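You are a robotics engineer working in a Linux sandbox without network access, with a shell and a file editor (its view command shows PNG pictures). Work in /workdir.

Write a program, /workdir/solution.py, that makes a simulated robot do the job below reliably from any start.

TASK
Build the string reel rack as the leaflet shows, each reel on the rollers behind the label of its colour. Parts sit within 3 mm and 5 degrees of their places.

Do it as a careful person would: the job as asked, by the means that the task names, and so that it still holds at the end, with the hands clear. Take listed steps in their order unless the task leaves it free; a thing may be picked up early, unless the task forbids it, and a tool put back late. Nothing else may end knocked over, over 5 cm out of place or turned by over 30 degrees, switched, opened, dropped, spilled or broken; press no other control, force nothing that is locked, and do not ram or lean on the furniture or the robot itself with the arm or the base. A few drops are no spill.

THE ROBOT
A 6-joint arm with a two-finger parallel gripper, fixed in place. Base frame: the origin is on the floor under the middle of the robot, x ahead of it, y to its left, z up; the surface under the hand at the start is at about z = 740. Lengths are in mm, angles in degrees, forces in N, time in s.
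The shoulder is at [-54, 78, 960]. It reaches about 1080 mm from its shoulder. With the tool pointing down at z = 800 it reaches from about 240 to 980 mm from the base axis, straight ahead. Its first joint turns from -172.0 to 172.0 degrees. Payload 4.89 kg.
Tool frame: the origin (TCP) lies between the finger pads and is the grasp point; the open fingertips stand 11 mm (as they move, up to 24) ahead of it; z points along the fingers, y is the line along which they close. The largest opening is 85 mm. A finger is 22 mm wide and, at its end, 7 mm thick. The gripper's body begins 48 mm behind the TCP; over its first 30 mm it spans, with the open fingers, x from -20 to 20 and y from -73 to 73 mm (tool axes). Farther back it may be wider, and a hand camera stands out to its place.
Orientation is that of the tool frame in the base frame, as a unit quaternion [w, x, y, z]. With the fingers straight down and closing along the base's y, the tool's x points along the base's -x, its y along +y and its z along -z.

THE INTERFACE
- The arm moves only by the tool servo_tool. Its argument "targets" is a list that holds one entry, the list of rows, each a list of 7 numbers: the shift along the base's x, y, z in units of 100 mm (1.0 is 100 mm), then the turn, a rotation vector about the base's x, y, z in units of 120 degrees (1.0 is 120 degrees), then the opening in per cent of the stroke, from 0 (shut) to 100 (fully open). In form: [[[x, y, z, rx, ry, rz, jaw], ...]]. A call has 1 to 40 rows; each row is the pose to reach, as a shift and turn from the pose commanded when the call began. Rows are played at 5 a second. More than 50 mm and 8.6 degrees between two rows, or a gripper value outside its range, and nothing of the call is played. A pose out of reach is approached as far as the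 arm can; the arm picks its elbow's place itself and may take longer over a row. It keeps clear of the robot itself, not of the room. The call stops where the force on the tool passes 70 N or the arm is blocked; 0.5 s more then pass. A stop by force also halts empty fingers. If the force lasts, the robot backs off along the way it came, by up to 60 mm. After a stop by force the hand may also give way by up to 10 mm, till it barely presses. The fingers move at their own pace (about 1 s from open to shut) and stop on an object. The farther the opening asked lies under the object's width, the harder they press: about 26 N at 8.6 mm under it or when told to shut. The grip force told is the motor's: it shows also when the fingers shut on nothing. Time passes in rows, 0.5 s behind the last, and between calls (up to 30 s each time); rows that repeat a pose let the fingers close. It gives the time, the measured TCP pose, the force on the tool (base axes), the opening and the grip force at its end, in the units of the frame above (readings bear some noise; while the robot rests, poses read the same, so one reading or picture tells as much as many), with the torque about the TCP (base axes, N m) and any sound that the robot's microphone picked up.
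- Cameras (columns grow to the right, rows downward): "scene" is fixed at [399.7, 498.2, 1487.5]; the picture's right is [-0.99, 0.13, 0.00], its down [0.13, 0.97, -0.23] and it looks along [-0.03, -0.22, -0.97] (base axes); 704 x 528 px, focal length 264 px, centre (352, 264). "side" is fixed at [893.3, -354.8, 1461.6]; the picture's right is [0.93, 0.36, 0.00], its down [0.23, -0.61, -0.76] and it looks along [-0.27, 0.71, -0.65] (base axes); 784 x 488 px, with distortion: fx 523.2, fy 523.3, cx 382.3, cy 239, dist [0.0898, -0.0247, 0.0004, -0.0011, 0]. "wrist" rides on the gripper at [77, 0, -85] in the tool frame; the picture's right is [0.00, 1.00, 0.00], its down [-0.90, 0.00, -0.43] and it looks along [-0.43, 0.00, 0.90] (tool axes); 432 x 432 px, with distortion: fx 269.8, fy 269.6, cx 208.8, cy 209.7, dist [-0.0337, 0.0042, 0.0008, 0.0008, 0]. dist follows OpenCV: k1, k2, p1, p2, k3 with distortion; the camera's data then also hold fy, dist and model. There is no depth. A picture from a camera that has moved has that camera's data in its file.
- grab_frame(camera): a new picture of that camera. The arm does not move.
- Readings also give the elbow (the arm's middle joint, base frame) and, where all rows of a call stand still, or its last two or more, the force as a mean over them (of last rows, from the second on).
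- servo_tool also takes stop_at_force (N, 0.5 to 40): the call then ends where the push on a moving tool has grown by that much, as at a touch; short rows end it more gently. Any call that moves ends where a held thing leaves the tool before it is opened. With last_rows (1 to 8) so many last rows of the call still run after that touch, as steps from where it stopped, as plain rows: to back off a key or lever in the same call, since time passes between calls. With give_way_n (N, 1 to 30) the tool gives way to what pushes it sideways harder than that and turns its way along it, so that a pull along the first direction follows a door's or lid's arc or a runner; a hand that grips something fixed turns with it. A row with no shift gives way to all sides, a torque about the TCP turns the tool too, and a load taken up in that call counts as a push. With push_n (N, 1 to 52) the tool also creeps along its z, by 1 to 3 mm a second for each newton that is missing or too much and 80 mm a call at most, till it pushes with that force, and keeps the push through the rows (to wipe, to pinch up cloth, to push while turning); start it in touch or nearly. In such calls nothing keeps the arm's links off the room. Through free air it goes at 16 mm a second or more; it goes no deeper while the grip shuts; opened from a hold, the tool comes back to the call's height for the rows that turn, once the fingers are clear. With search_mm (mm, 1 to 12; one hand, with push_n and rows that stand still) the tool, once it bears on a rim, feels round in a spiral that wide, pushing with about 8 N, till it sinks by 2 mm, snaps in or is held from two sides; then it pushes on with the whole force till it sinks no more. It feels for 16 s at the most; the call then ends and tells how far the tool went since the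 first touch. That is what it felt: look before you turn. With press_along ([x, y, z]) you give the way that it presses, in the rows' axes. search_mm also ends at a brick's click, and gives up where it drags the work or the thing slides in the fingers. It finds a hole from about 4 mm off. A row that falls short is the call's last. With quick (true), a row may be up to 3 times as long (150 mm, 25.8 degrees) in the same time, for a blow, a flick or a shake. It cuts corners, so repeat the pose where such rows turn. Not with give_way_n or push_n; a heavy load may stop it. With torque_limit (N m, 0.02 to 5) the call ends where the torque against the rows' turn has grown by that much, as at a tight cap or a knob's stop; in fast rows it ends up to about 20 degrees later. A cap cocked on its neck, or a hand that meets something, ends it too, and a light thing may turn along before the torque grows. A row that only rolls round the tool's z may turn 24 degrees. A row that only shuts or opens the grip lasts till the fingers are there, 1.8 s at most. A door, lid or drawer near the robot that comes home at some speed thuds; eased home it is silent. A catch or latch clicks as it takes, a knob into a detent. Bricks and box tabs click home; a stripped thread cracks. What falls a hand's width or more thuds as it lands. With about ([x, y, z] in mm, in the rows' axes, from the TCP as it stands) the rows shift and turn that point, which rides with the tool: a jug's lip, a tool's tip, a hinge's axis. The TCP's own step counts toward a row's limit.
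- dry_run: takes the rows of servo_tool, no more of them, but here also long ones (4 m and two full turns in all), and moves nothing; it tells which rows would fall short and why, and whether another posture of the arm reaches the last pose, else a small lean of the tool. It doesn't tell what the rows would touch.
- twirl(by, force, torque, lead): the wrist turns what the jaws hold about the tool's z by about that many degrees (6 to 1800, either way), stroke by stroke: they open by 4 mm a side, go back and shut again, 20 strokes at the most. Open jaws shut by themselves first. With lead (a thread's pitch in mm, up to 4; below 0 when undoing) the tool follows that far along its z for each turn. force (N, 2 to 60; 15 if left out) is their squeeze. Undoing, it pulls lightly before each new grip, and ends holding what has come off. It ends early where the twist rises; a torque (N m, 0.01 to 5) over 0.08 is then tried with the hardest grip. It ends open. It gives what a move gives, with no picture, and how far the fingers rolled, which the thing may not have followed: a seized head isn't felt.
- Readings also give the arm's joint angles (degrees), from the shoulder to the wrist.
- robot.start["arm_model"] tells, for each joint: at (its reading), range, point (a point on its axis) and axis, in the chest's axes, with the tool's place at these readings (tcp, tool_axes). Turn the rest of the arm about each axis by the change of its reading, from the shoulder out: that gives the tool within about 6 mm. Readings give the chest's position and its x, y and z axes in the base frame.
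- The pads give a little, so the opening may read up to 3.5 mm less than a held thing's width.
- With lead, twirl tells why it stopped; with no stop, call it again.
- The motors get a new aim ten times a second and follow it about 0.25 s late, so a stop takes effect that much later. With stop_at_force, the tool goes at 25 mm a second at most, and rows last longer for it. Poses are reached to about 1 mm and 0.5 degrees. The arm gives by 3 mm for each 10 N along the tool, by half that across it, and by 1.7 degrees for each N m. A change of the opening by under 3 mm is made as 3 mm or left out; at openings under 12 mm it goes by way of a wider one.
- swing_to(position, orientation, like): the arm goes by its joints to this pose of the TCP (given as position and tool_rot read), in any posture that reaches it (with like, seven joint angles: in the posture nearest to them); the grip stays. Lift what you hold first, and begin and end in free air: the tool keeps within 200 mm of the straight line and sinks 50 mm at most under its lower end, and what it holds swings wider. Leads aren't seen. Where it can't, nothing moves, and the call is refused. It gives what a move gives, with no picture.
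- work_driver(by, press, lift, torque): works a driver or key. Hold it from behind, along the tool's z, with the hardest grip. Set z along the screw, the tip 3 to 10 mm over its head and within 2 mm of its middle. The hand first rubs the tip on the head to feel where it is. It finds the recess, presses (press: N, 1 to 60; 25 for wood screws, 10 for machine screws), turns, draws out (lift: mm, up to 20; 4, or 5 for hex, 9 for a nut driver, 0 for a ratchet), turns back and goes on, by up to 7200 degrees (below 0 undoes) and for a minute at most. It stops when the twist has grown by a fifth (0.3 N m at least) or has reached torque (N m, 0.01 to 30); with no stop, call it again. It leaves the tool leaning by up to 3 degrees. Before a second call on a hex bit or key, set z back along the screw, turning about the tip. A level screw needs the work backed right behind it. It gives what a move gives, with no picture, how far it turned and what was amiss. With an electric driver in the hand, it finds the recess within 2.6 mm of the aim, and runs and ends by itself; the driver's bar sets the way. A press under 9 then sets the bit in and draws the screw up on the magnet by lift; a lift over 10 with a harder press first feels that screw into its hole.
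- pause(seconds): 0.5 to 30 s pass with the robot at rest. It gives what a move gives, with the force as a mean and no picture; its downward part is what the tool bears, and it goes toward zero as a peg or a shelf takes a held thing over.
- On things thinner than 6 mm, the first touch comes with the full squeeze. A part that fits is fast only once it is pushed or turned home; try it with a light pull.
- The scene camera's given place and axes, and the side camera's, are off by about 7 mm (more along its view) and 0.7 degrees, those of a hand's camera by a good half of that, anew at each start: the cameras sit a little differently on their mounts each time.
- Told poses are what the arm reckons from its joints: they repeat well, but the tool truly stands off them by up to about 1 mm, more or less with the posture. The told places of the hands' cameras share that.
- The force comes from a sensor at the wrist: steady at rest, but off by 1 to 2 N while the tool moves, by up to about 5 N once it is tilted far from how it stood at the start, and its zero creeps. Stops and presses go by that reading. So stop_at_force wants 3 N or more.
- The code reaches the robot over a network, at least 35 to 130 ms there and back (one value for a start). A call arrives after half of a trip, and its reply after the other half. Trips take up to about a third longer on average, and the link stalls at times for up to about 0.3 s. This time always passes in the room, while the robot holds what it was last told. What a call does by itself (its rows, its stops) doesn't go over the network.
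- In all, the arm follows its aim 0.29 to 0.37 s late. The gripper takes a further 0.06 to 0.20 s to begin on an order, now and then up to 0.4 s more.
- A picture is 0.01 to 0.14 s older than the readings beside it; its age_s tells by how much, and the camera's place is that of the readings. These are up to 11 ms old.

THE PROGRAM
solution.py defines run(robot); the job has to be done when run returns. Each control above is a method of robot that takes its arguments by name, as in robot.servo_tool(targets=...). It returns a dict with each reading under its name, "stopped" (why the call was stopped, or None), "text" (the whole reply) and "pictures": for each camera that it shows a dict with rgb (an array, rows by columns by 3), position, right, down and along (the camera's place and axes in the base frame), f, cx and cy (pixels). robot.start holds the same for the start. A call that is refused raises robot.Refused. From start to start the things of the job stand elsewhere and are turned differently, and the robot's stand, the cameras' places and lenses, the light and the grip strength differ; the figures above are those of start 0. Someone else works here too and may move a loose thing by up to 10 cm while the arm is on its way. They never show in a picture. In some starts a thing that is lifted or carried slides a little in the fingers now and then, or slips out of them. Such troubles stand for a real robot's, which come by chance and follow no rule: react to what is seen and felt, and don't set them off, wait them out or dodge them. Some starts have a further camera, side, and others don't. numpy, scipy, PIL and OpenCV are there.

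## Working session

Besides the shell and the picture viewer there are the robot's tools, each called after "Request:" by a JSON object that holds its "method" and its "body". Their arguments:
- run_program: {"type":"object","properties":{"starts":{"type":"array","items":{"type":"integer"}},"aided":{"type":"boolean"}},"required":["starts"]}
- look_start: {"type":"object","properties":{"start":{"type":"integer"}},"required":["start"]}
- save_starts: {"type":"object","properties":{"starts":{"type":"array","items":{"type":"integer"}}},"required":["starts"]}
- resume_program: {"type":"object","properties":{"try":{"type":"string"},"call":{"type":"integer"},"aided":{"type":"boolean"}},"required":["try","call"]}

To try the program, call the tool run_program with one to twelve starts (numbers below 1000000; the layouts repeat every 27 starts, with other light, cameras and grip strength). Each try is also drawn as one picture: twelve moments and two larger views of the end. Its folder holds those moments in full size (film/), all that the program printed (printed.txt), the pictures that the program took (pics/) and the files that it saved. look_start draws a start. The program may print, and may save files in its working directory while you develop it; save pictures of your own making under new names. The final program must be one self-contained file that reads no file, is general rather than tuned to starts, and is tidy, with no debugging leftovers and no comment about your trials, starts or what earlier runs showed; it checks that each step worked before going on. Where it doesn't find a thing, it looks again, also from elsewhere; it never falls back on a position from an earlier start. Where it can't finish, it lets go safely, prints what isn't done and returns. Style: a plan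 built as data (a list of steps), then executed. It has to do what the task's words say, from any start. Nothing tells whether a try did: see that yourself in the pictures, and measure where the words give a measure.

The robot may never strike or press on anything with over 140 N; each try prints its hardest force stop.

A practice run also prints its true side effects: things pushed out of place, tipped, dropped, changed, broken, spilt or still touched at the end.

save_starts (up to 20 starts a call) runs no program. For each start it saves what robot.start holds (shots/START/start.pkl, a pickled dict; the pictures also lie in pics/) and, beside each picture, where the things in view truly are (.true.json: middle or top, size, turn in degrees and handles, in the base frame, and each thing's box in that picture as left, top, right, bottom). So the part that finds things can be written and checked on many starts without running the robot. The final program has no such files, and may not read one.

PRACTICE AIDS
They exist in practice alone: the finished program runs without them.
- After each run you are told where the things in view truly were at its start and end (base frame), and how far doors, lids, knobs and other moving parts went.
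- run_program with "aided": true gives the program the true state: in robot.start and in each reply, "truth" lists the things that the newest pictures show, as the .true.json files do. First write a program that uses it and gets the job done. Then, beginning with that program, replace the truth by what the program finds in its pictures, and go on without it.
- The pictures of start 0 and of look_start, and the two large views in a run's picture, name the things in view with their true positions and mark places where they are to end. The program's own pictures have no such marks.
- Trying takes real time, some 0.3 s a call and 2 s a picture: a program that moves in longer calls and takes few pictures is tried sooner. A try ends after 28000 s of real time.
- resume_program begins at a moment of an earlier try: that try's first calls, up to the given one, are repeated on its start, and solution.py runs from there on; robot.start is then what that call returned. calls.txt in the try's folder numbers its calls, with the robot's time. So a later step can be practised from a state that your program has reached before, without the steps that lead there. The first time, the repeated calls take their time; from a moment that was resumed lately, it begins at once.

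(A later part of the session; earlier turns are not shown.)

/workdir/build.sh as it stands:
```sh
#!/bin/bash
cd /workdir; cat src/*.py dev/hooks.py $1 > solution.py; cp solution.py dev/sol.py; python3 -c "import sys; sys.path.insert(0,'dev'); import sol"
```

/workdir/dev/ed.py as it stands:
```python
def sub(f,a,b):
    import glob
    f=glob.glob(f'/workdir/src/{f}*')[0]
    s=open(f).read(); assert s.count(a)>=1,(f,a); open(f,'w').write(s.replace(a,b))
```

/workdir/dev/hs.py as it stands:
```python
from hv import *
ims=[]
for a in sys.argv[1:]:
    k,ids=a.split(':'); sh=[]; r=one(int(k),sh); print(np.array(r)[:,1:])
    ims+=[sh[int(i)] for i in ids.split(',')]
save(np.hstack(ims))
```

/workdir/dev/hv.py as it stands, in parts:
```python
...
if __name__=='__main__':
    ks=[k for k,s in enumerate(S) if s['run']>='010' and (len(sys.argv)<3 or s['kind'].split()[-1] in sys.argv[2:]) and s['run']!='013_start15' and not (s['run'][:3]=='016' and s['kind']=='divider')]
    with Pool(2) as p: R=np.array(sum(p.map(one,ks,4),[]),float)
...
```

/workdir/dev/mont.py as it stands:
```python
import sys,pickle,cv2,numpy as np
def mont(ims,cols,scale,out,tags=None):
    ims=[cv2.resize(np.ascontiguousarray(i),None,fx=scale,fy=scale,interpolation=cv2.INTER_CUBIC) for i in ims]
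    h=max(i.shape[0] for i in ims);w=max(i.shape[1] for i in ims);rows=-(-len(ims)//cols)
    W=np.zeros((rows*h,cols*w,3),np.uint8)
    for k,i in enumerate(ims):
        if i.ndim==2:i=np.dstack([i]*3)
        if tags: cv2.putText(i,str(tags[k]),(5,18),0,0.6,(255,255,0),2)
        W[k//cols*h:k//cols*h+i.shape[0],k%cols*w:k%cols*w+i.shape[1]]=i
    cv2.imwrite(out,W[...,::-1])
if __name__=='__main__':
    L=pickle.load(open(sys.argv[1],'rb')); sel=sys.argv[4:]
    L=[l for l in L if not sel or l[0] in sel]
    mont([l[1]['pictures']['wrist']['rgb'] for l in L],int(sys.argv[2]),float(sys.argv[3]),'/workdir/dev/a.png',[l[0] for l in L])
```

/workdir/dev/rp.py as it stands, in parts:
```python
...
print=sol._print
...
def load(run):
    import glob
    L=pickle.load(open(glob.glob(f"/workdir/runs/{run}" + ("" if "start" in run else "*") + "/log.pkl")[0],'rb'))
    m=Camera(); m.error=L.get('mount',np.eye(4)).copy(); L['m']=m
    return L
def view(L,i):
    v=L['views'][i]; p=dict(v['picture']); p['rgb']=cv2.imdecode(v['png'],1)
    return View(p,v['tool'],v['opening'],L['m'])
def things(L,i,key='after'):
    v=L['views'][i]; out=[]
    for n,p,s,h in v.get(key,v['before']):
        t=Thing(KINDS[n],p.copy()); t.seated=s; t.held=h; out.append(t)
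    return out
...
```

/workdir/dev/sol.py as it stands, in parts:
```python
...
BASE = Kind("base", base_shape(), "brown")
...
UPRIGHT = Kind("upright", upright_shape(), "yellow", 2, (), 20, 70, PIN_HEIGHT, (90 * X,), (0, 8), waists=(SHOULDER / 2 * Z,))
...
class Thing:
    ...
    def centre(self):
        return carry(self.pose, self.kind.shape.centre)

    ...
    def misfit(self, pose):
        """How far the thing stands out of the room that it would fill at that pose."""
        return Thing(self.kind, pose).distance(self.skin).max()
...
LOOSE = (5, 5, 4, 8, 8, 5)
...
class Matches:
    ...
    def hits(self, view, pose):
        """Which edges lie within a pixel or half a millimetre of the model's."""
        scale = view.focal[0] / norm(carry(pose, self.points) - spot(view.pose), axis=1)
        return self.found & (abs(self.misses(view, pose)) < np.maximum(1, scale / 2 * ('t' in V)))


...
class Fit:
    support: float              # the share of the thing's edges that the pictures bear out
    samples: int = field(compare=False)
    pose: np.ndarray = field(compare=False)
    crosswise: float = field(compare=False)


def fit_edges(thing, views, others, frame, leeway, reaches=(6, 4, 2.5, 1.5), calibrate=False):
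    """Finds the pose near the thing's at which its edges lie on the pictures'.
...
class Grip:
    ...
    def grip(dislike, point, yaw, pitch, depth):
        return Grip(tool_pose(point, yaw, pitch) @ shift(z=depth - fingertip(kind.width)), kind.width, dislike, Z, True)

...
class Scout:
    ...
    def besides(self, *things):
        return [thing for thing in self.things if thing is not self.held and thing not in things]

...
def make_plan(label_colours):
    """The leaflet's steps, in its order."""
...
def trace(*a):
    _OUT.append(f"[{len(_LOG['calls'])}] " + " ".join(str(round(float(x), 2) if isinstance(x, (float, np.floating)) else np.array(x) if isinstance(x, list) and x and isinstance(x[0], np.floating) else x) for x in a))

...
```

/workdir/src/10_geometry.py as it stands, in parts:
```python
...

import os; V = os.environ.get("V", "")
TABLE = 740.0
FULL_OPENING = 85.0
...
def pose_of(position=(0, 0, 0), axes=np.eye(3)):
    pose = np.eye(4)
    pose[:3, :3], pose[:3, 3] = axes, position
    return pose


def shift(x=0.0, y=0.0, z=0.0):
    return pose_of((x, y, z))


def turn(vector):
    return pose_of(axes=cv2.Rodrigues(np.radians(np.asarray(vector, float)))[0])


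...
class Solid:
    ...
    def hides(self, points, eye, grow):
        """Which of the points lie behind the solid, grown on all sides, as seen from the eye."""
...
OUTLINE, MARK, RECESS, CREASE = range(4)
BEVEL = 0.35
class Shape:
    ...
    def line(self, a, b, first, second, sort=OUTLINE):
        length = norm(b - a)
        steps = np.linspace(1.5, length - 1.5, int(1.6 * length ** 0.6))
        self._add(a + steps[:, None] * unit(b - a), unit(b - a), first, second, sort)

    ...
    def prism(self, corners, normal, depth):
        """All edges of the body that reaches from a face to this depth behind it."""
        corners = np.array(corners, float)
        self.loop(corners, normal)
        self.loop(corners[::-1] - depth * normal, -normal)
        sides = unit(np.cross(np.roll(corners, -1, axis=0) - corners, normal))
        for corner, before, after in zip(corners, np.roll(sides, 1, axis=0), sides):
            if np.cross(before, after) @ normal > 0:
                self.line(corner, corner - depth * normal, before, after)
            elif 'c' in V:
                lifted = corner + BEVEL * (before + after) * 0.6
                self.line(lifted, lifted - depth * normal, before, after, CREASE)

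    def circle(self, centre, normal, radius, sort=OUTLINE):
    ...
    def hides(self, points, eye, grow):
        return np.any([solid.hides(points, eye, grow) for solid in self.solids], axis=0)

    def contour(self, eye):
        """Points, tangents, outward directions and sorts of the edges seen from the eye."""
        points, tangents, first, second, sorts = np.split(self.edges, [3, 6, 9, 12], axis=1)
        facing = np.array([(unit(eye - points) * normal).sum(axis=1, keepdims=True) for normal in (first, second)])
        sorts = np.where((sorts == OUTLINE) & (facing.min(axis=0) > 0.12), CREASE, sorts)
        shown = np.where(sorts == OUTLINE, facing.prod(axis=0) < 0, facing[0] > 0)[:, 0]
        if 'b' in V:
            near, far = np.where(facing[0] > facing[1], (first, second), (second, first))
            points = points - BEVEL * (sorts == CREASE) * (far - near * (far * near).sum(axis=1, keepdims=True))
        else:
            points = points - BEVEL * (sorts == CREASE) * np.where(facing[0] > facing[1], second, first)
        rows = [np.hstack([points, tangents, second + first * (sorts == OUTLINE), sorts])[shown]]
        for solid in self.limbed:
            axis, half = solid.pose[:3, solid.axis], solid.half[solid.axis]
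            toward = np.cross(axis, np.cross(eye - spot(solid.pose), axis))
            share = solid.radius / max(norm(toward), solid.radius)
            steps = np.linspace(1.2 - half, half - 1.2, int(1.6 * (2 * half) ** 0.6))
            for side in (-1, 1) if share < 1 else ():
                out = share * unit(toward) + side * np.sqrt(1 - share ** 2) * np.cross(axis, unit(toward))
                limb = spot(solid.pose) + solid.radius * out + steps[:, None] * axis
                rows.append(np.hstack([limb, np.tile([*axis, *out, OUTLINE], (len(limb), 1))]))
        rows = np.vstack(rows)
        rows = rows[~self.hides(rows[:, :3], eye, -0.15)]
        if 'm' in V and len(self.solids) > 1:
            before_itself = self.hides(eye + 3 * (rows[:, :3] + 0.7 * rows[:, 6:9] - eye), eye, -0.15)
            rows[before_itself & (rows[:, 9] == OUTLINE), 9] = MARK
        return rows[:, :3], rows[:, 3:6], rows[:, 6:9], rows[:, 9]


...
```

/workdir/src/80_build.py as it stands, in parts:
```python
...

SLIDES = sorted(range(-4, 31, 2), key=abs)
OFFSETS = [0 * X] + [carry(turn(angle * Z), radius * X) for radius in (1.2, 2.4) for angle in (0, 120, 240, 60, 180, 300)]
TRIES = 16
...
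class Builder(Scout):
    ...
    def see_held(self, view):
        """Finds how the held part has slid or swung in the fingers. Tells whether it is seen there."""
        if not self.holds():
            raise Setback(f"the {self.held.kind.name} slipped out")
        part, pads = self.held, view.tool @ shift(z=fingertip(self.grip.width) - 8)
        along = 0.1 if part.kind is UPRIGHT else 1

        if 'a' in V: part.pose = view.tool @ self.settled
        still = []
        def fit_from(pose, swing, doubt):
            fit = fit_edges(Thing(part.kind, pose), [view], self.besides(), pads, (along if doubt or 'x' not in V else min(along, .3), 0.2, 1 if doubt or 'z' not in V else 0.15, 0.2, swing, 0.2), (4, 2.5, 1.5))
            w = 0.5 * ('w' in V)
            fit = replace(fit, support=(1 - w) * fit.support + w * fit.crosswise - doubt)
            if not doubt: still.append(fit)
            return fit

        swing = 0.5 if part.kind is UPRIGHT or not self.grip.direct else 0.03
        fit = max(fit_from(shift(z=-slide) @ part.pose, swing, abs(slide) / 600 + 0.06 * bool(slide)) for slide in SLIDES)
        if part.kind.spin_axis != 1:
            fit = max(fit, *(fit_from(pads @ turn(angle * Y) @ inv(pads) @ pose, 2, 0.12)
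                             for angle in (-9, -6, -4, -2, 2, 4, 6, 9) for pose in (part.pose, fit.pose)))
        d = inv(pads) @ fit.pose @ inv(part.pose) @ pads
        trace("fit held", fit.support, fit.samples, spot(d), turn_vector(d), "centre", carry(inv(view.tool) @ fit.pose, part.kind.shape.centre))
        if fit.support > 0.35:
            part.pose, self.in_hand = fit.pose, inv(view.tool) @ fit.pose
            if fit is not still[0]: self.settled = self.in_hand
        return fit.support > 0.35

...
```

```bash
cd /workdir/dev; cat > t.py <<'E'
from ed import sub
sub('80','''abs(slide) / 600 + 0.06 * bool(slide))''','''abs(slide) / 600 + (0.1 if 'd' in V else 0.06) * bool(slide))''')
E
python3 t.py; cd ..; ./build.sh; cd dev; export OMP_NUM_THREADS=1 OPENBLAS_NUM_THREADS=1; for v in ztmcwbd; do echo "V=$v"; V=$v python3 hv.py $v; done
```

```text
V=ztmcwbd
bar      1 n   62  x 2.09/2.27 z -0.31/1.34 tilt 1.72  bad 24 (x 12 z 4 t 10) sup p2 0.40
      380 016_start11 0.6,-1.9,-18 1.0,-1.9,-18 0.1,-4.2,-17
      186 012_start11 0.8,-2.4,-16 -0.1,-2.3,-16
      248 013_start1 10.3,0.3,0 9.9,0.0,0 10.7,-0.1,0 10.3,0.3,0 11.2,-0.1,0 11.5,0.4,0 11.8,0.0,0 11.3,-0.1,0 11.8,-0.2,0
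      281 013_start12 -1.8,-0.0,0 0.9,-4.1,-4 0.7,0.9,-0 0.5,1.4,0
      63 010_start15 1.1,-3.4,0
      169 010_start8 0.9,-3.0,0
divider  1 n  321  x 0.40/0.86 z -0.02/0.50 tilt 0.44  bad 14 (x 14 z 0 t 0) sup p2 0.49
      555 017_start20 0.6,-0.4,0 0.6,-0.5,0 1.5,0.1,-1 1.3,-0.5,-1 1.9,0.4,-2 2.4,-0.3,-2 2.0,1.5,-2 2.8,2.0,-1 2.3,1.8,-1
      551 017_start20 0.6,0.4,1 1.1,0.2,1 1.4,0.9,-1 2.0,0.8,-1 2.4,1.7,-1 1.8,0.9,-1 2.1,1.7,-1 1.6,1.4,-1 2.3,0.8,-1
      498 017_start12 2.2,0.0,0 -0.2,0.1,0 0.1,-0.3,0 -0.3,0.3,-0
      269 013_start12 2.2,-0.3,0 -1.2,0.2,0
      499 017_start12 2.1,0.2,0
divider  0 n  245  x 0.26/0.87 z -0.22/0.86 tilt 1.40  bad 28 (x 3 z 7 t 24) sup p2 0.45
reel     1 n  202  x 0.16/0.62 z -0.13/0.63 tilt 0.00  bad 1 (x 0 z 1 t 0) sup p2 0.53
      291 013_start13 0.1,-0.9,0 -0.2,-0.8,0 0.2,2.6,0
roller   1 n   99  x -0.18/0.51 z -0.54/1.05 tilt 0.00  bad 3 (x 0 z 3 t 0) sup p2 0.57
      311 013_start2 -0.3,3.2,0 -0.7,2.5,0
      175 011_start0 0.4,-2.8,0
upright  1 n  219  x 0.19/0.95 z -0.22/1.25 tilt 0.61  bad 16 (x 9 z 11 t 2) sup p2 0.21
      470 016_start9 4.0,-7.7,0 3.5,-11.9,0 3.4,-12.2,-0 3.2,-2.2,-0 2.9,-1.8,-1 1.8,8.4,-2 2.0,8.2,-1 1.9,8.4,-2 2.3,8.6,-0
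      344 013_start5 0.1,-0.8,-1 0.9,-0.9,1 1.5,-0.6,1 0.1,-0.6,0 0.1,-0.9,0 -0.3,-0.8,-0 0.2,-0.3,0 -1.3,-0.1,2 -1.4,0.6,2
      50 010_start13 -0.9,0.1,0 -3.0,-0.5,1
      341 013_start5 -0.2,0.0,0 -1.6,0.6,3 -0.5,-0.4,0
      62 010_start15 -0.5,-2.5,0 -0.2,-2.1,1
upright  0 n    6  x 16.23/4.56 z -3.42/2.10 tilt 0.15  bad 6 (x 5 z 1 t 0) sup p2 0.78
```

```bash
cd /workdir/dev; V=ztmcwbd python3 hs.py 470:0,1,5 281:0,1 248:0 ; grep -E "grip upright|inserted upright|height|fit held" ../runs/016_start9/trace.txt | tail -32 | cut -c1-140
```

```text
[[  0.     1.     3.95  -7.71   0.37   0.41]
 [  1.     1.     3.54 -11.95   0.29   0.38]
 [  2.     1.     3.35 -12.15  -0.3    0.55]
 [  3.     1.     3.2   -2.16  -0.11   0.29]
 [  4.     1.     2.85  -1.75  -0.62   0.34]
 [  5.     1.     1.75   8.35  -1.81   0.19]
 [  6.     1.     1.99   8.15  -0.86   0.21]
 [  7.     1.     1.88   8.45  -1.74   0.22]
 [  8.     1.     2.33   8.64  -0.11   0.17]
 [  9.     1.     1.42   8.93   1.33   0.19]
 [ 10.     1.    -0.1    8.41   1.16   0.16]
 [ 11.     1.     3.51   7.96  -1.29   0.26]]
[[ 0.    1.   -1.83 -0.01  0.04  0.87]
 [ 1.    1.    0.91 -4.08 -3.63  0.77]
 [ 2.    1.    0.66  0.95 -0.3   0.7 ]
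 [ 3.    1.    0.48  1.43  0.47  0.82]]
[[ 0.    1.   10.32  0.3   0.08  0.49]
 [ 1.    1.    9.94  0.02  0.22  0.44]
 [ 2.    1.   10.68 -0.14  0.33  0.47]
 [ 3.    1.   10.33  0.29  0.21  0.39]
 [ 4.    1.   11.25 -0.09  0.06  0.47]
 [ 5.    1.   11.51  0.41  0.07  0.47]
 [ 6.    1.   11.76  0.01  0.09  0.4 ]
 [ 7.    1.   11.32 -0.09  0.1   0.48]
 [ 8.    1.   11.82 -0.2   0.15  0.45]
 [ 9.    1.   11.18 -0.6   0.18  0.43]
 [10.    1.   11.09 -0.1   0.19  0.4 ]
 [11.    1.   11.67 -0.43  0.17  0.49]]
[369] inserted upright 0 True before [ -0.88  -0.59 -31.2 ] after [ -0.34   0.06 -30.32] [-0.1 -0.3  2.6]
[370] fit held 0.64 79 [-0.05 -0.18 -4.4 ] [ 0.11 -0.44 -0.  ] centre [ 0.24  0.15 46.07]
[370] height [34.74]
[373] fit held 0.66 77 [-0.01 -0.04 -0.7 ] [ 0.02 -0.26  0.  ] centre [ 0.1   0.1  45.37]
[382] inserted upright 1 True before [  1.35  -0.8  -24.51] after [  1.78   0.28 -24.92] [-0.7 -1.2  3. ]
[383] fit held 0.45 73 [-0.01  0.02 -4.21] [-0.04  0.01  0.  ] centre [ 0.09  0.14 41.16]
[383] height [29.12]
[386] fit held 0.5 63 [ 0.01  0.   -4.2 ] [-0.03 -0.26  0.  ] centre [-0.01  0.16 36.96]
[395] inserted upright 2 True before [ -1.27   0.92 -33.02] after [ -0.94   1.3  -33.23] [-0.1 -0.2  1.9]
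[396] fit held 0.91 50 [ 0.   -0.02 -4.56] [-0.   -0.65  0.  ] centre [-0.24  0.13 32.4 ]
[396] height [37.8]
[399] fit held 0.95 44 [ 0.02 -0.09 -2.61] [0.14 0.06 0.  ] centre [-0.21  0.01 29.79]
[412] fit held 0.93 44 [0.01 0.06 0.37] [-0.02  0.43 -0.  ] centre [-0.1   0.07 30.16]
[415] fit held 0.84 45 [ 0.    0.08 -1.78] [-0.11  0.29 -0.  ] centre [-0.02  0.18 28.38]
[427] fit held 0.84 45 [ 0.03 -0.07  1.68] [ 0.13  0.55 -0.  ] centre [ 0.12  0.09 30.06]
[430] fit held 0.82 45 [-0.03  0.08 -1.82] [-0.13  0.23  0.  ] centre [ 0.15  0.2  28.24]
[442] fit held 0.87 46 [ 0.05 -0.06  2.26] [ 0.11  0.28 -0.  ] centre [ 0.26  0.12 30.49]
[445] fit held 0.91 44 [-0.03 -0.04 -1.83] [ 0.04  0.23 -0.  ] centre [ 0.28  0.07 28.67]
[457] fit held 0.79 54 [0.11 0.12 5.35] [-0.07 -0.26  0.  ] centre [ 0.33  0.21 34.02]
[460] fit held 0.78 47 [-0.04 -0.01 -2.76] [ 0.06  0.19 -0.  ] centre [ 0.35  0.18 31.25]
[473] fit held 0.83 47 [-0.    0.04 -0.46] [-0.03  0.04  0.  ] centre [ 0.36  0.23 30.79]
[476] fit held 0.87 46 [ 0.03 -0.02  2.14] [ 0.06 -0.41 -0.  ] centre [ 0.28  0.2  32.94]
[490] fit held 0.87 46 [0.   0.01 0.03] [-0.01  0.08  0.  ] centre [ 0.31  0.21 32.97]
[493] fit held 0.8 46 [-0.04  0.04 -1.97] [-0.01 -0.01  0.  ] centre [ 0.27  0.25 31.  ]
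[506] fit held 0.93 46 [ 0.03 -0.03  2.05] [ 0.03 -0.21 -0.  ] centre [ 0.24  0.22 33.05]
[509] fit held 0.83 44 [-0.06  0.02 -3.81] [-0.03  0.25  0.  ] centre [ 0.26  0.25 29.24]
[521] fit held 0.89 45 [0.01 0.   0.19] [ 0.01  0.27 -0.  ] centre [ 0.32  0.24 29.43]
[524] fit held 0.8 46 [ 0.    0.06 -0.01] [-0.09 -0.01  0.  ] centre [ 0.32  0.32 29.42]
[536] fit held 0.91 45 [ 0.   -0.12  0.  ] [ 0.18  0.03 -0.  ] centre [ 0.33  0.16 29.42]
[539] fit held 0.91 44 [-0.05  0.   -1.86] [-0.01  0.17  0.  ] centre [ 0.33  0.16 27.56]
[550] fit held 0.89 49 [ 0.5  -0.21  5.7 ] [ 0.25 -0.22 -0.01] centre [ 0.78 -0.1  33.26]
[552] fit held 1.0 46 [-0.17  0.07 -2.54] [-0.11 -0.17  0.  ] centre [ 0.56  0.   30.72]
```

View /workdir/dev/a.png

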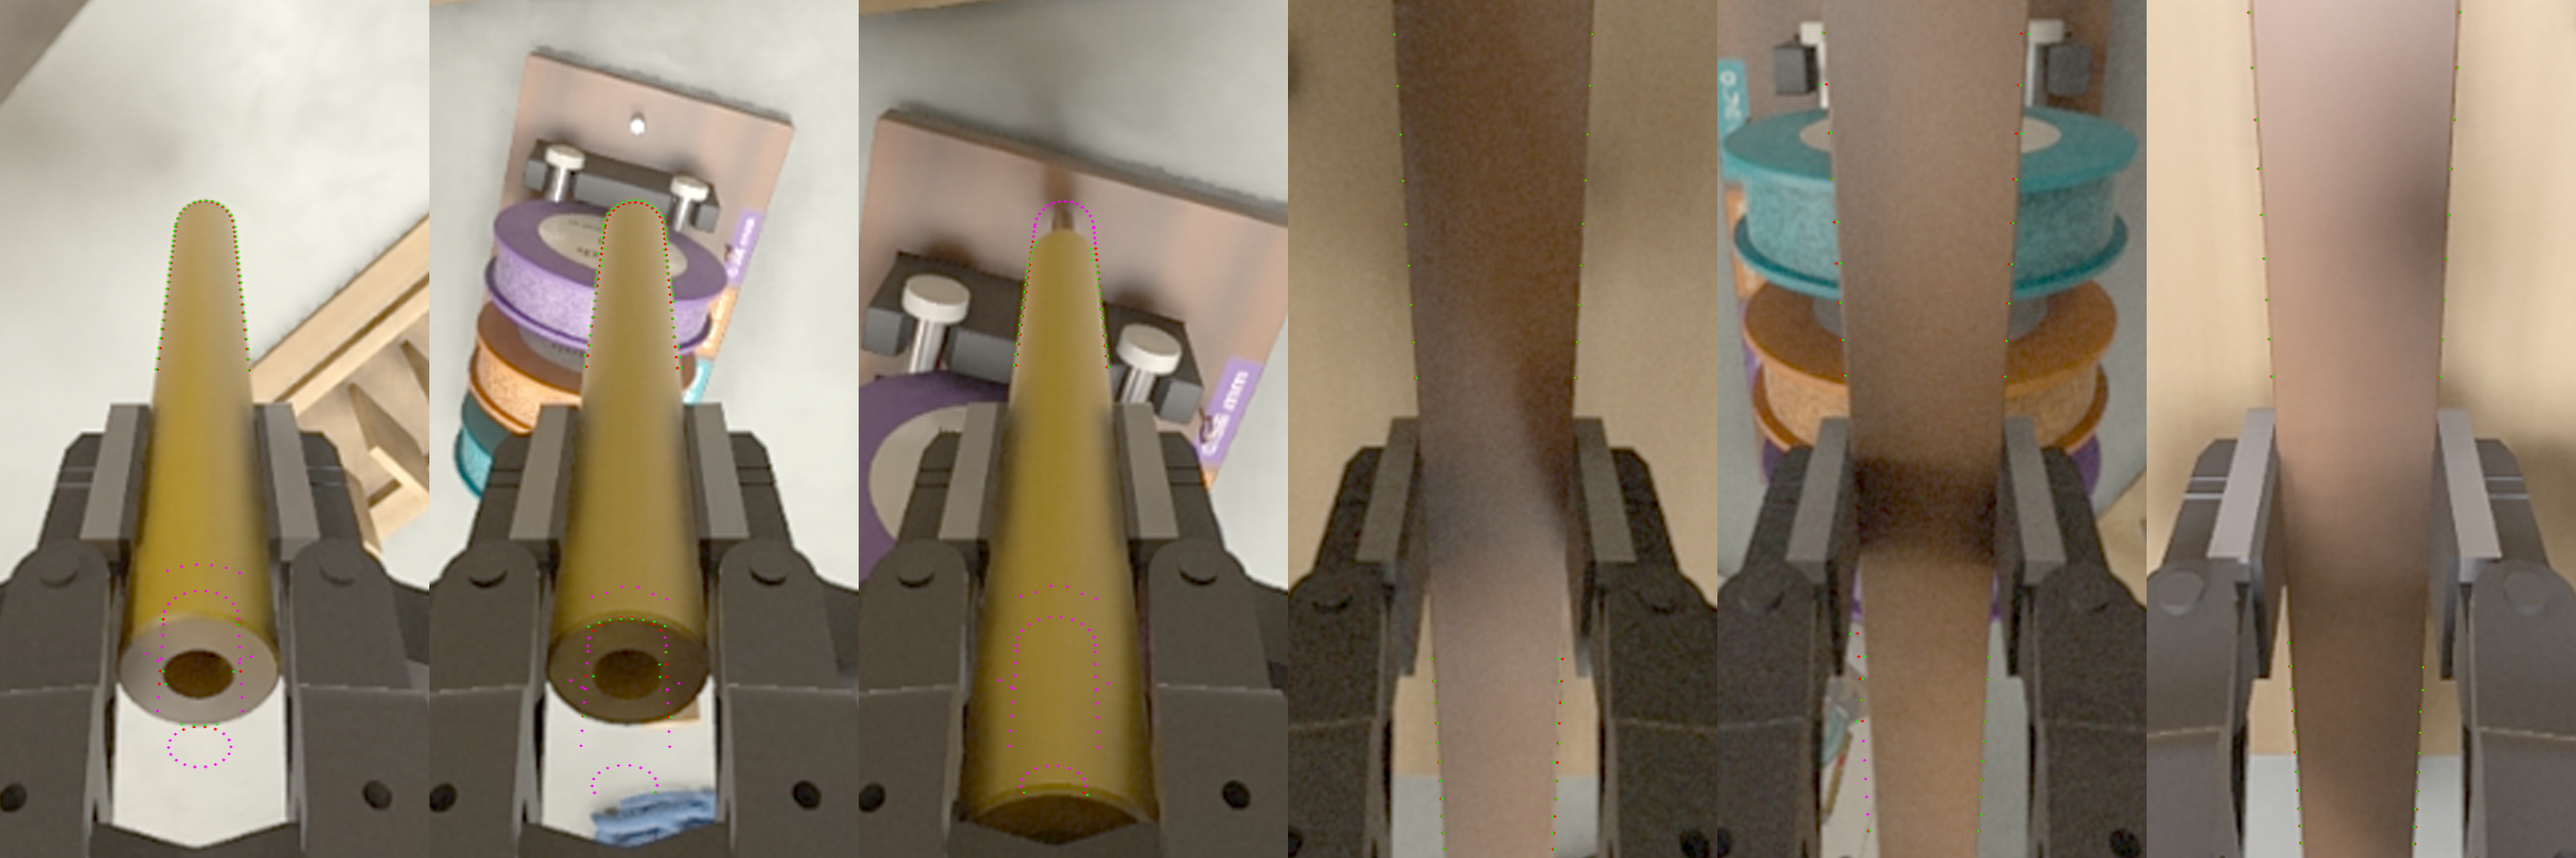

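```bash
cd /workdir/dev; cat > t.py <<'E'
from ed import sub
sub('80','''w = 0.5 * ('w' in V)''','''w = float(os.environ.get("W", 0.5))''')
sub('80','''2, 0.12)''','''2, float(os.environ.get("D", 0.12)))''')
E
python3 t.py; sed -i "s/and s\['run'\]!='013_start15'/and s['run']!='013_start15' and k not in (470,248,380,186)/" hv.py; cd ..; ./build.sh; cd dev; export OMP_NUM_THREADS=1 OPENBLAS_NUM_THREADS=1; for wd in "0.35 0.15" "0.5 0.2"; do set -- $wd; echo "W D=$wd"; W=$1 D=$2 V=ztmcwbd python3 hv.py w$1 | cut -c1-170; done
```

```text
W D=0.35 0.15
bar      1 n   45  x -0.11/0.61 z -0.40/1.14 tilt 0.77  bad 3 (x 0 z 2 t 2) sup p2 0.57
      281 013_start12 -1.8,-0.0,0 0.9,-4.1,-4 0.4,0.2,1 0.2,0.7,1
      63 010_start15 1.1,-3.4,0
      145 010_start6 -0.2,1.9,2
divider  1 n  321  x 0.30/0.76 z -0.09/0.49 tilt 0.49  bad 7 (x 4 z 0 t 3) sup p2 0.49
      282 013_start13 0.3,0.0,0 -0.8,-0.4,0 -1.7,2.5,-2 -1.7,2.3,-2 -1.7,2.2,3 -1.5,2.2,3 -1.5,1.3,2 0.4,0.3,1
      555 017_start20 0.6,-0.4,0 0.6,-0.5,0 1.5,0.1,-1 1.3,-0.5,-1 1.9,0.4,-2 2.4,-0.3,-2 0.8,-0.9,1 1.3,-0.3,1 0.6,-0.5,1
      498 017_start12 2.2,0.0,0 -0.2,0.1,0 0.1,-0.3,0 -0.3,0.3,-0
      269 013_start12 2.2,-0.3,0 -1.2,0.2,0
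      499 017_start12 2.1,0.2,0
divider  0 n  245  x 0.25/0.86 z -0.21/0.82 tilt 1.38  bad 27 (x 3 z 6 t 23) sup p2 0.44
reel     1 n  202  x 0.19/0.64 z -0.10/0.57 tilt 0.00  bad 0 (x 0 z 0 t 0) sup p2 0.56
roller   1 n   99  x -0.17/0.50 z -0.55/1.08 tilt 0.00  bad 3 (x 0 z 3 t 0) sup p2 0.58
      311 013_start2 -0.3,3.2,0 -0.7,2.5,0
      175 011_start0 0.4,-2.8,0
upright  1 n  207  x 0.09/0.69 z -0.35/0.64 tilt 0.46  bad 2 (x 1 z 1 t 0) sup p2 0.61
      50 010_start13 -0.9,0.1,0 -3.0,-0.5,1
      62 010_start15 -0.5,-2.5,0 -0.2,-2.1,1
upright  0 n    6  x 16.23/4.56 z -3.42/2.10 tilt 0.15  bad 6 (x 5 z 1 t 0) sup p2 0.82
W D=0.5 0.2
Still running in the background as job /tmp/bash_jobs.1000/357971e6762b (pid 6859).
```

```bash
cd /workdir/dev; sleep 45; tail -22 /tmp/bash_jobs.1000/357971e6762b/stdout | grep " n "; cat > t.py <<'E'
from ed import sub
sub('10','''import os; V = os.environ.get("V", "")\n''','')
sub('10','''        if 'm' in V and len(self.solids) > 1:
            before_itself = self.hides(eye + 3 * (rows[:, :3] + 0.7 * rows[:, 6:9] - eye), eye, -0.15)
            rows[before_itself & (rows[:, 9] == OUTLINE), 9] = MARK
''','''        before_itself = self.hides(eye + 3 * (rows[:, :3] + 0.7 * rows[:, 6:9] - eye), eye, -0.15)
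        rows[before_itself & (rows[:, 9] == OUTLINE), 9] = MARK
''')
sub('10','''        if 'b' in V:
            near, far = np.where(facing[0] > facing[1], (first, second), (second, first))
            points = points - BEVEL * (sorts == CREASE) * (far - near * (far * near).sum(axis=1, keepdims=True))
        else:
            points = points - BEVEL * (sorts == CREASE) * np.where(facing[0] > facing[1], second, first)
''','''        front, flank = np.where(facing[0] > facing[1], (first, second), (second, first))
        points = points - BEVEL * (sorts == CREASE) * np.cross(front, np.cross(flank, front))
''')
sub('10','''            elif 'c' in V:
                lifted = corner + BEVEL * (before + after) * 0.6
                self.line(lifted, lifted - depth * normal, before, after, CREASE)
''','''            else:
                fillet = corner + 0.6 * BEVEL * (before + after)
                self.line(fillet, fillet - depth * normal, before, after, CREASE)
''')
sub('30',"scale / 2 * ('t' in V)","scale / 2")
sub('30','''    crosswise: float = field(compare=False)
''','''    crosswise: float = field(compare=False)     # the same share among those that run across the pictures
''')
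sub('30','''    support: float              # the''','''    support: float                              # the''')
s=open('/workdir/src/80_build.py').read()
a=s.index("        along = 0.1 if part.kind is UPRIGHT"); b=s.index("        d = inv(pads)")
s=s[:a]+'''        along = 0.1 if part.kind is UPRIGHT else 1
        play = 0.5 if part.kind is UPRIGHT or not self.grip.direct else 0.03

        def fit_from(pose, sink, swing, doubt):
            fit = fit_edges(Thing(part.kind, pose), [view], self.besides(), pads, (along, 0.2, sink, 0.2, swing, 0.2), (4, 2.5, 1.5))
            return replace(fit, support=0.65 * fit.support + 0.35 * fit.crosswise - doubt)

        fit = max(fit_from(part.pose, 0.15, play, 0),
                  *(fit_from(shift(z=-slide) @ part.pose, 1, play, 0.1 + abs(slide) / 600) for slide in SLIDES))
        if part.kind.spin_axis != 1:
            fit = max(fit, *(fit_from(pads @ turn(angle * Y) @ inv(pads) @ pose, 1, 2, 0.15)
                             for angle in SWINGS for pose in (part.pose, fit.pose)))
'''+s[b:]
s=s.replace("            if fit is not still[0]: self.settled = self.in_hand\n","")
s=s.replace("SLIDES = sorted(range(-4, 31, 2), key=abs)\n","SLIDES, SWINGS = range(-4, 31, 2), (-9, -6, -4, -2, 2, 4, 6, 9)\n")
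open('/workdir/src/80_build.py','w').write(s)
E
python3 t.py; cd ..; grep -n "V\b\|os\." src/*.py; ./build.sh
```

```text
divider  1 n  321  x 0.36/0.92 z 0.01/0.62 tilt 0.55  bad 18 (x 14 z 3 t 7) sup p2 0.46
divider  0 n  245  x 0.23/0.87 z -0.25/0.85 tilt 1.38  bad 27 (x 3 z 7 t 23) sup p2 0.42
reel     1 n  202  x 0.16/0.62 z -0.13/0.63 tilt 0.00  bad 1 (x 0 z 1 t 0) sup p2 0.53
roller   1 n   99  x -0.17/0.49 z -0.58/1.13 tilt 0.00  bad 4 (x 0 z 4 t 0) sup p2 0.56
upright  1 n  207  x 0.07/0.70 z -0.33/0.67 tilt 0.53  bad 3 (x 1 z 2 t 1) sup p2 0.55
upright  0 n    6  x 16.23/4.56 z -3.42/2.10 tilt 0.15  bad 6 (x 5 z 1 t 0) sup p2 0.78
src/30_vision.py:80:        hue, saturation, value = cv2.split(cv2.cvtColor(rgb, cv2.COLOR_RGB2HSV))
```

```bash
cd /workdir/dev; cat > sv.py <<'E'
from rp import *
import glob,os,re
from multiprocessing import Pool
cv2.setNumThreads(1)
def one(run):
    L=load(run); rows=[]; calls={v['call']:i for i,v in enumerate(L['views'])}
    tr=open(f'../runs/{run}/trace.txt').read(); cols=eval(re.findall(r"labels (\(.*?\))",tr)[-1]); plan={str(s):s for s in make_plan(cols)}
    for c,name,sup in re.findall(r"\[(\d+)\] seated\? (.*?) ([\d.]+) \d+ [\d.]+\n",tr):
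        i=calls[int(c)]; step=plan[name]; single=any(t.held for t in things(L,i-1,'before')) and not any(t.held for t in things(L,i,'before')) and (i+1>=len(L['views']) or True)
        ids=[i] if single else [i-2,i-1,i]; views=[view(L,k) for k in ids]
        ts=things(L,i,'before'); b0=[t for t in ts if t.kind is BASE][0]; b1=[t for t in things(L,i) if t.kind is BASE][0]; D=b1.pose@inv(b0.pose)
        for t in ts:
            if t.seated or t.kind is BASE: t.pose=D@t.pose
        seat=b1.pose@step.seat; part=min([t for t in ts if t.kind is step.kind],key=lambda t:t.misfit(seat)); part.pose=seat; others=[t for t in ts if t is not part and not t.held]
        kind=part.kind
        f=fit_edges(part,views,others,pose_of(part.centre),(1,1,1,.5,.5,.5),(3,2,1.5))
        ang=np.degrees(kind.engage/max(norm(kind.ends[0]-kind.ends[-1]),100))
        rs=[fit_edges(Thing(kind,shift(z=kind.engage/2)@seat@turn(a*Y)),views,others,pose_of(part.centre),LOOSE) for a in (-ang,0,ang)]
        sc=lambda f:.65*f.support+.35*f.crosswise
        rs=[r for r in rs if Thing(kind,r.pose).misfit(seat)>3.5]
        tz=0
        if L['views'][i]['truth']:
            tc=[t for t in L['views'][i]['truth'] if kind.name.split()[0] in t['name']]
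            if tc:
                t=min(tc,key=lambda t:norm(np.array(t['centre'])-part.centre)); tz=t['centre'][2]-part.centre[2] if norm(np.array(t['centre'])-part.centre)<25 else 0
        rows.append((run,i,name,single,f.support,f.crosswise,Thing(kind,f.pose).misfit(seat),max([r.support for r in rs]+[0]),max([sc(r) for r in rs]+[0]),tz))
    return rows
if __name__=='__main__':
    runs=[os.path.basename(d) for a in sys.argv[1:] for d in sorted(glob.glob(f'/workdir/runs/{a}*'))]
    with Pool(2) as p: rows=sum(p.map(one,runs,1),[])
    pickle.dump(rows,open('sv.pkl','wb'))
    for single in (1,0):
        for k in ('divider','roller','reel','upright o','bar'):
            a=np.array([r[4:] for r in rows if r[3]==single and k in r[2] and abs(r[-1])<3.5])
            print(single,k,len(a),'support',np.percentile(a[:,0],(0,5,50)),'cross',np.percentile(a[:,1],(0,5,50)),'margin',np.percentile(a[:,0]-a[:,3],(0,5,50)),np.percentile(.65*a[:,0]+.35*a[:,1]-a[:,4],(0,5,50)),'misfit',a[:,2].max().round(1))
    for r in rows:
        if abs(r[-1])>=3.5: print(r[:4],np.array(r[4:]))
E
export OMP_NUM_THREADS=1 OPENBLAS_NUM_THREADS=1; time python3 sv.py 015 016 017
```

```text
1 divider 116 support [0.26 0.65 0.78] cross [0.25 0.57 0.71] margin [-0.39 -0.04  0.06] [-0.38  0.04  0.15] misfit 1.2
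1 roller 34 support [0.8  0.81 0.87] cross [0.62 0.74 0.86] margin [-0.03  0.02  0.12] [-0.04  0.    0.1 ] misfit 1.6
1 reel 50 support [0.35 0.86 0.95] cross [0.48 0.55 0.74] margin [0.1  0.22 0.95] [0.07 0.19 0.88] misfit 1.4
1 upright o 33 support [0.82 0.85 0.94] cross [0.55 0.63 0.73] margin [0.12 0.16 0.23] [0.13 0.19 0.28] misfit 0.9
1 bar 16 support [0.88 0.89 0.94] cross [0.72 0.72 0.8 ] margin [0.01 0.02 0.08] [-0.01 -0.    0.07] misfit 1.5
0 divider 69 support [0.34 0.62 0.89] cross [0.41 0.63 0.85] margin [-0.08  0.08  0.89] [-0.03  0.11  0.87] misfit 1.4
0 roller 6 support [0.51 0.53 0.67] cross [0.55 0.56 0.62] margin [0.06 0.08 0.17] [0.11 0.11 0.18] misfit 1.3
0 reel 72 support [0.6  0.72 0.83] cross [0.54 0.71 0.8 ] margin [0.18 0.3  0.8 ] [0.18 0.28 0.79] misfit 1.7Traceback (most recent call last):
  File "/workdir/dev/sv.py", line 35, in <module>
    print(single,k,len(a),'support',np.percentile(a[:,0],(0,5,50)),'cross',np.percentile(a[:,1],(0,5,50)),'margin',np.percentile(a[:,0]-a[:,3],(0,5,50)),np.percentile(.65*a[:,0]+.35*a[:,1]-a[:,4],(0,5,50)),'misfit',a[:,2].max().round(1))
                                                  ~^^^^^
IndexError: too many indices for array: array is 1-dimensional, but 2 were indexed

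real	0m44.538s
user	1m25.011s
sys	0m1.044s
```

```bash
cd /workdir/dev; cat > t.py <<'E'
import pickle,numpy as np
np.set_printoptions(precision=2,suppress=True)
rows=pickle.load(open('sv.pkl','rb'))
for r in rows:
    m=.65*r[4]+.35*r[5]-r[8]
    if abs(r[-1])>=3.5 or r[4]<.6 or m<-0.02 or not r[3] and 'upright' in r[2]: print(r[:4],np.array(r[4:]),round(m,2))
E
python3 t.py; grep "seated?" ../runs/015_start1017/trace.txt | tail -5
```

```text
('015_start1009', 66, 'top bar onto the uprights', False) [0.93 0.91 0.57 0.44 0.37 0.  ] 0.55
('015_start1015', 66, 'top bar onto the uprights', False) [0.87 0.78 0.69 0.35 0.37 0.  ] 0.46
('015_start1017', 69, 'top bar onto the uprights', False) [0.96 0.96 0.87 0.43 0.39 0.  ] 0.57
('015_start1018', 66, 'top bar onto the uprights', False) [0.91 0.89 1.08 0.36 0.29 0.  ] 0.61
('015_start1019', 66, 'top bar onto the uprights', False) [0.9  0.89 0.74 0.42 0.4  0.  ] 0.49
('015_start1020', 68, 'top bar onto the uprights', False) [0.92 0.79 0.9  0.54 0.57 0.  ] 0.3
('015_start1021', 39, 'divider into slot 4', True) [0.54 0.45 0.75 0.54 0.45 0.  ] 0.06
('015_start1021', 80, 'top bar onto the uprights', False) [0.84 0.85 1.16 0.39 0.42 0.  ] 0.42
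('015_start1022', 35, 'roller into the rear notches', True) [0.9  0.83 0.92 0.93 0.91 0.  ] -0.04
('015_start1022', 66, 'top bar onto the uprights', False) [0.94 0.9  0.72 0.52 0.51 0.  ] 0.42
('015_start1023', 66, 'top bar onto the uprights', False) [0.94 0.91 0.77 0.47 0.44 0.  ] 0.49
('015_start1024', 86, 'top bar onto the uprights', False) [0.95 0.91 0.39 0.47 0.51 0.  ] 0.43
('015_start1025', 66, 'top bar onto the uprights', False) [0.91 0.9  0.84 0.39 0.35 0.  ] 0.55
('015_start999', 66, 'top bar onto the uprights', False) [0.95 0.94 0.64 0.54 0.54 0.  ] 0.4
('016_start11', 88, 'top bar onto the uprights', False) [ 0.98  0.96  0.39  0.47  0.4  -0.03] 0.57
('016_start14', 40, 'divider into slot 3', False) [ 0.49  0.49  0.5   0.57  0.52 -0.01] -0.03
('016_start14', 40, 'divider into slot 4', False) [ 0.59  0.65  0.71  0.53  0.53 -0.01] 0.09
('016_start14', 44, 'teal reel behind its label', True) [0.35 0.48 0.63 0.   0.   0.41] 0.4
('016_start14', 57, 'purple reel behind its label', True) [0.49 0.54 0.56 0.   0.   0.41] 0.51
('016_start14', 74, 'top bar onto the uprights', False) [ 0.95  0.97  1.01  0.42  0.37 -0.04] 0.59
('016_start15', 45, 'divider into slot 1', False) [ 0.34  0.42  0.59  0.33  0.35 -0.05] 0.02
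('016_start15', 45, 'divider into slot 2', False) [ 0.47  0.41  0.44  0.33  0.29 -0.05] 0.16
('016_start15', 45, 'roller into the front notches', False) [ 0.51  0.55  0.82  0.45  0.41 -0.05] 0.11
('016_start15', 45, 'roller into the rear notches', False) [ 0.6   0.6   0.94  0.44  0.43 -0.05] 0.17
('016_start15', 72, 'top bar onto the uprights', False) [ 0.93  0.9   1.23  0.48  0.51 -0.06] 0.41
('016_start3', 222, 'top bar onto the uprights', False) [ 0.87  0.89  0.65  0.52  0.53 -0.45] 0.35
('016_start5', 29, 'divider into slot 3', True) [0.26 0.25 0.23 0.65 0.64 0.01] -0.38
('017_start20', 68, 'divider into slot 1', True) [0.65 0.3  0.37 0.8  0.77 5.92] -0.24
('017_start20', 118, 'divider into slot 3', True) [0.71 0.32 0.66 0.78 0.69 5.89] -0.11
('017_start20', 152, 'divider into slot 1', False) [0.47 0.52 0.85 0.85 0.84 5.9 ] -0.35
('017_start20', 152, 'divider into slot 3', False) [0.42 0.41 1.05 0.78 0.8  5.89] -0.38
('017_start20', 159, 'divider into slot 1', False) [0.5  0.52 0.79 0.84 0.82 5.89] -0.32
('017_start6', 41, 'divider into slot 1', True) [0.51 0.13 0.61 0.9  0.87 5.97] -0.49
('017_start6', 103, 'divider into slot 1', False) [0.54 0.38 2.24 0.94 0.91 5.96] -0.43
[245] seated? top bar onto the uprights 0.96 108 0.62
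[251] seated? teal reel behind its label 0.83 247 0.58
[251] seated? orange reel behind its label 0.91 252 0.45
[251] seated? purple reel behind its label 0.82 266 0.39
[251] seated? top bar onto the uprights 0.96 272 0.87
```

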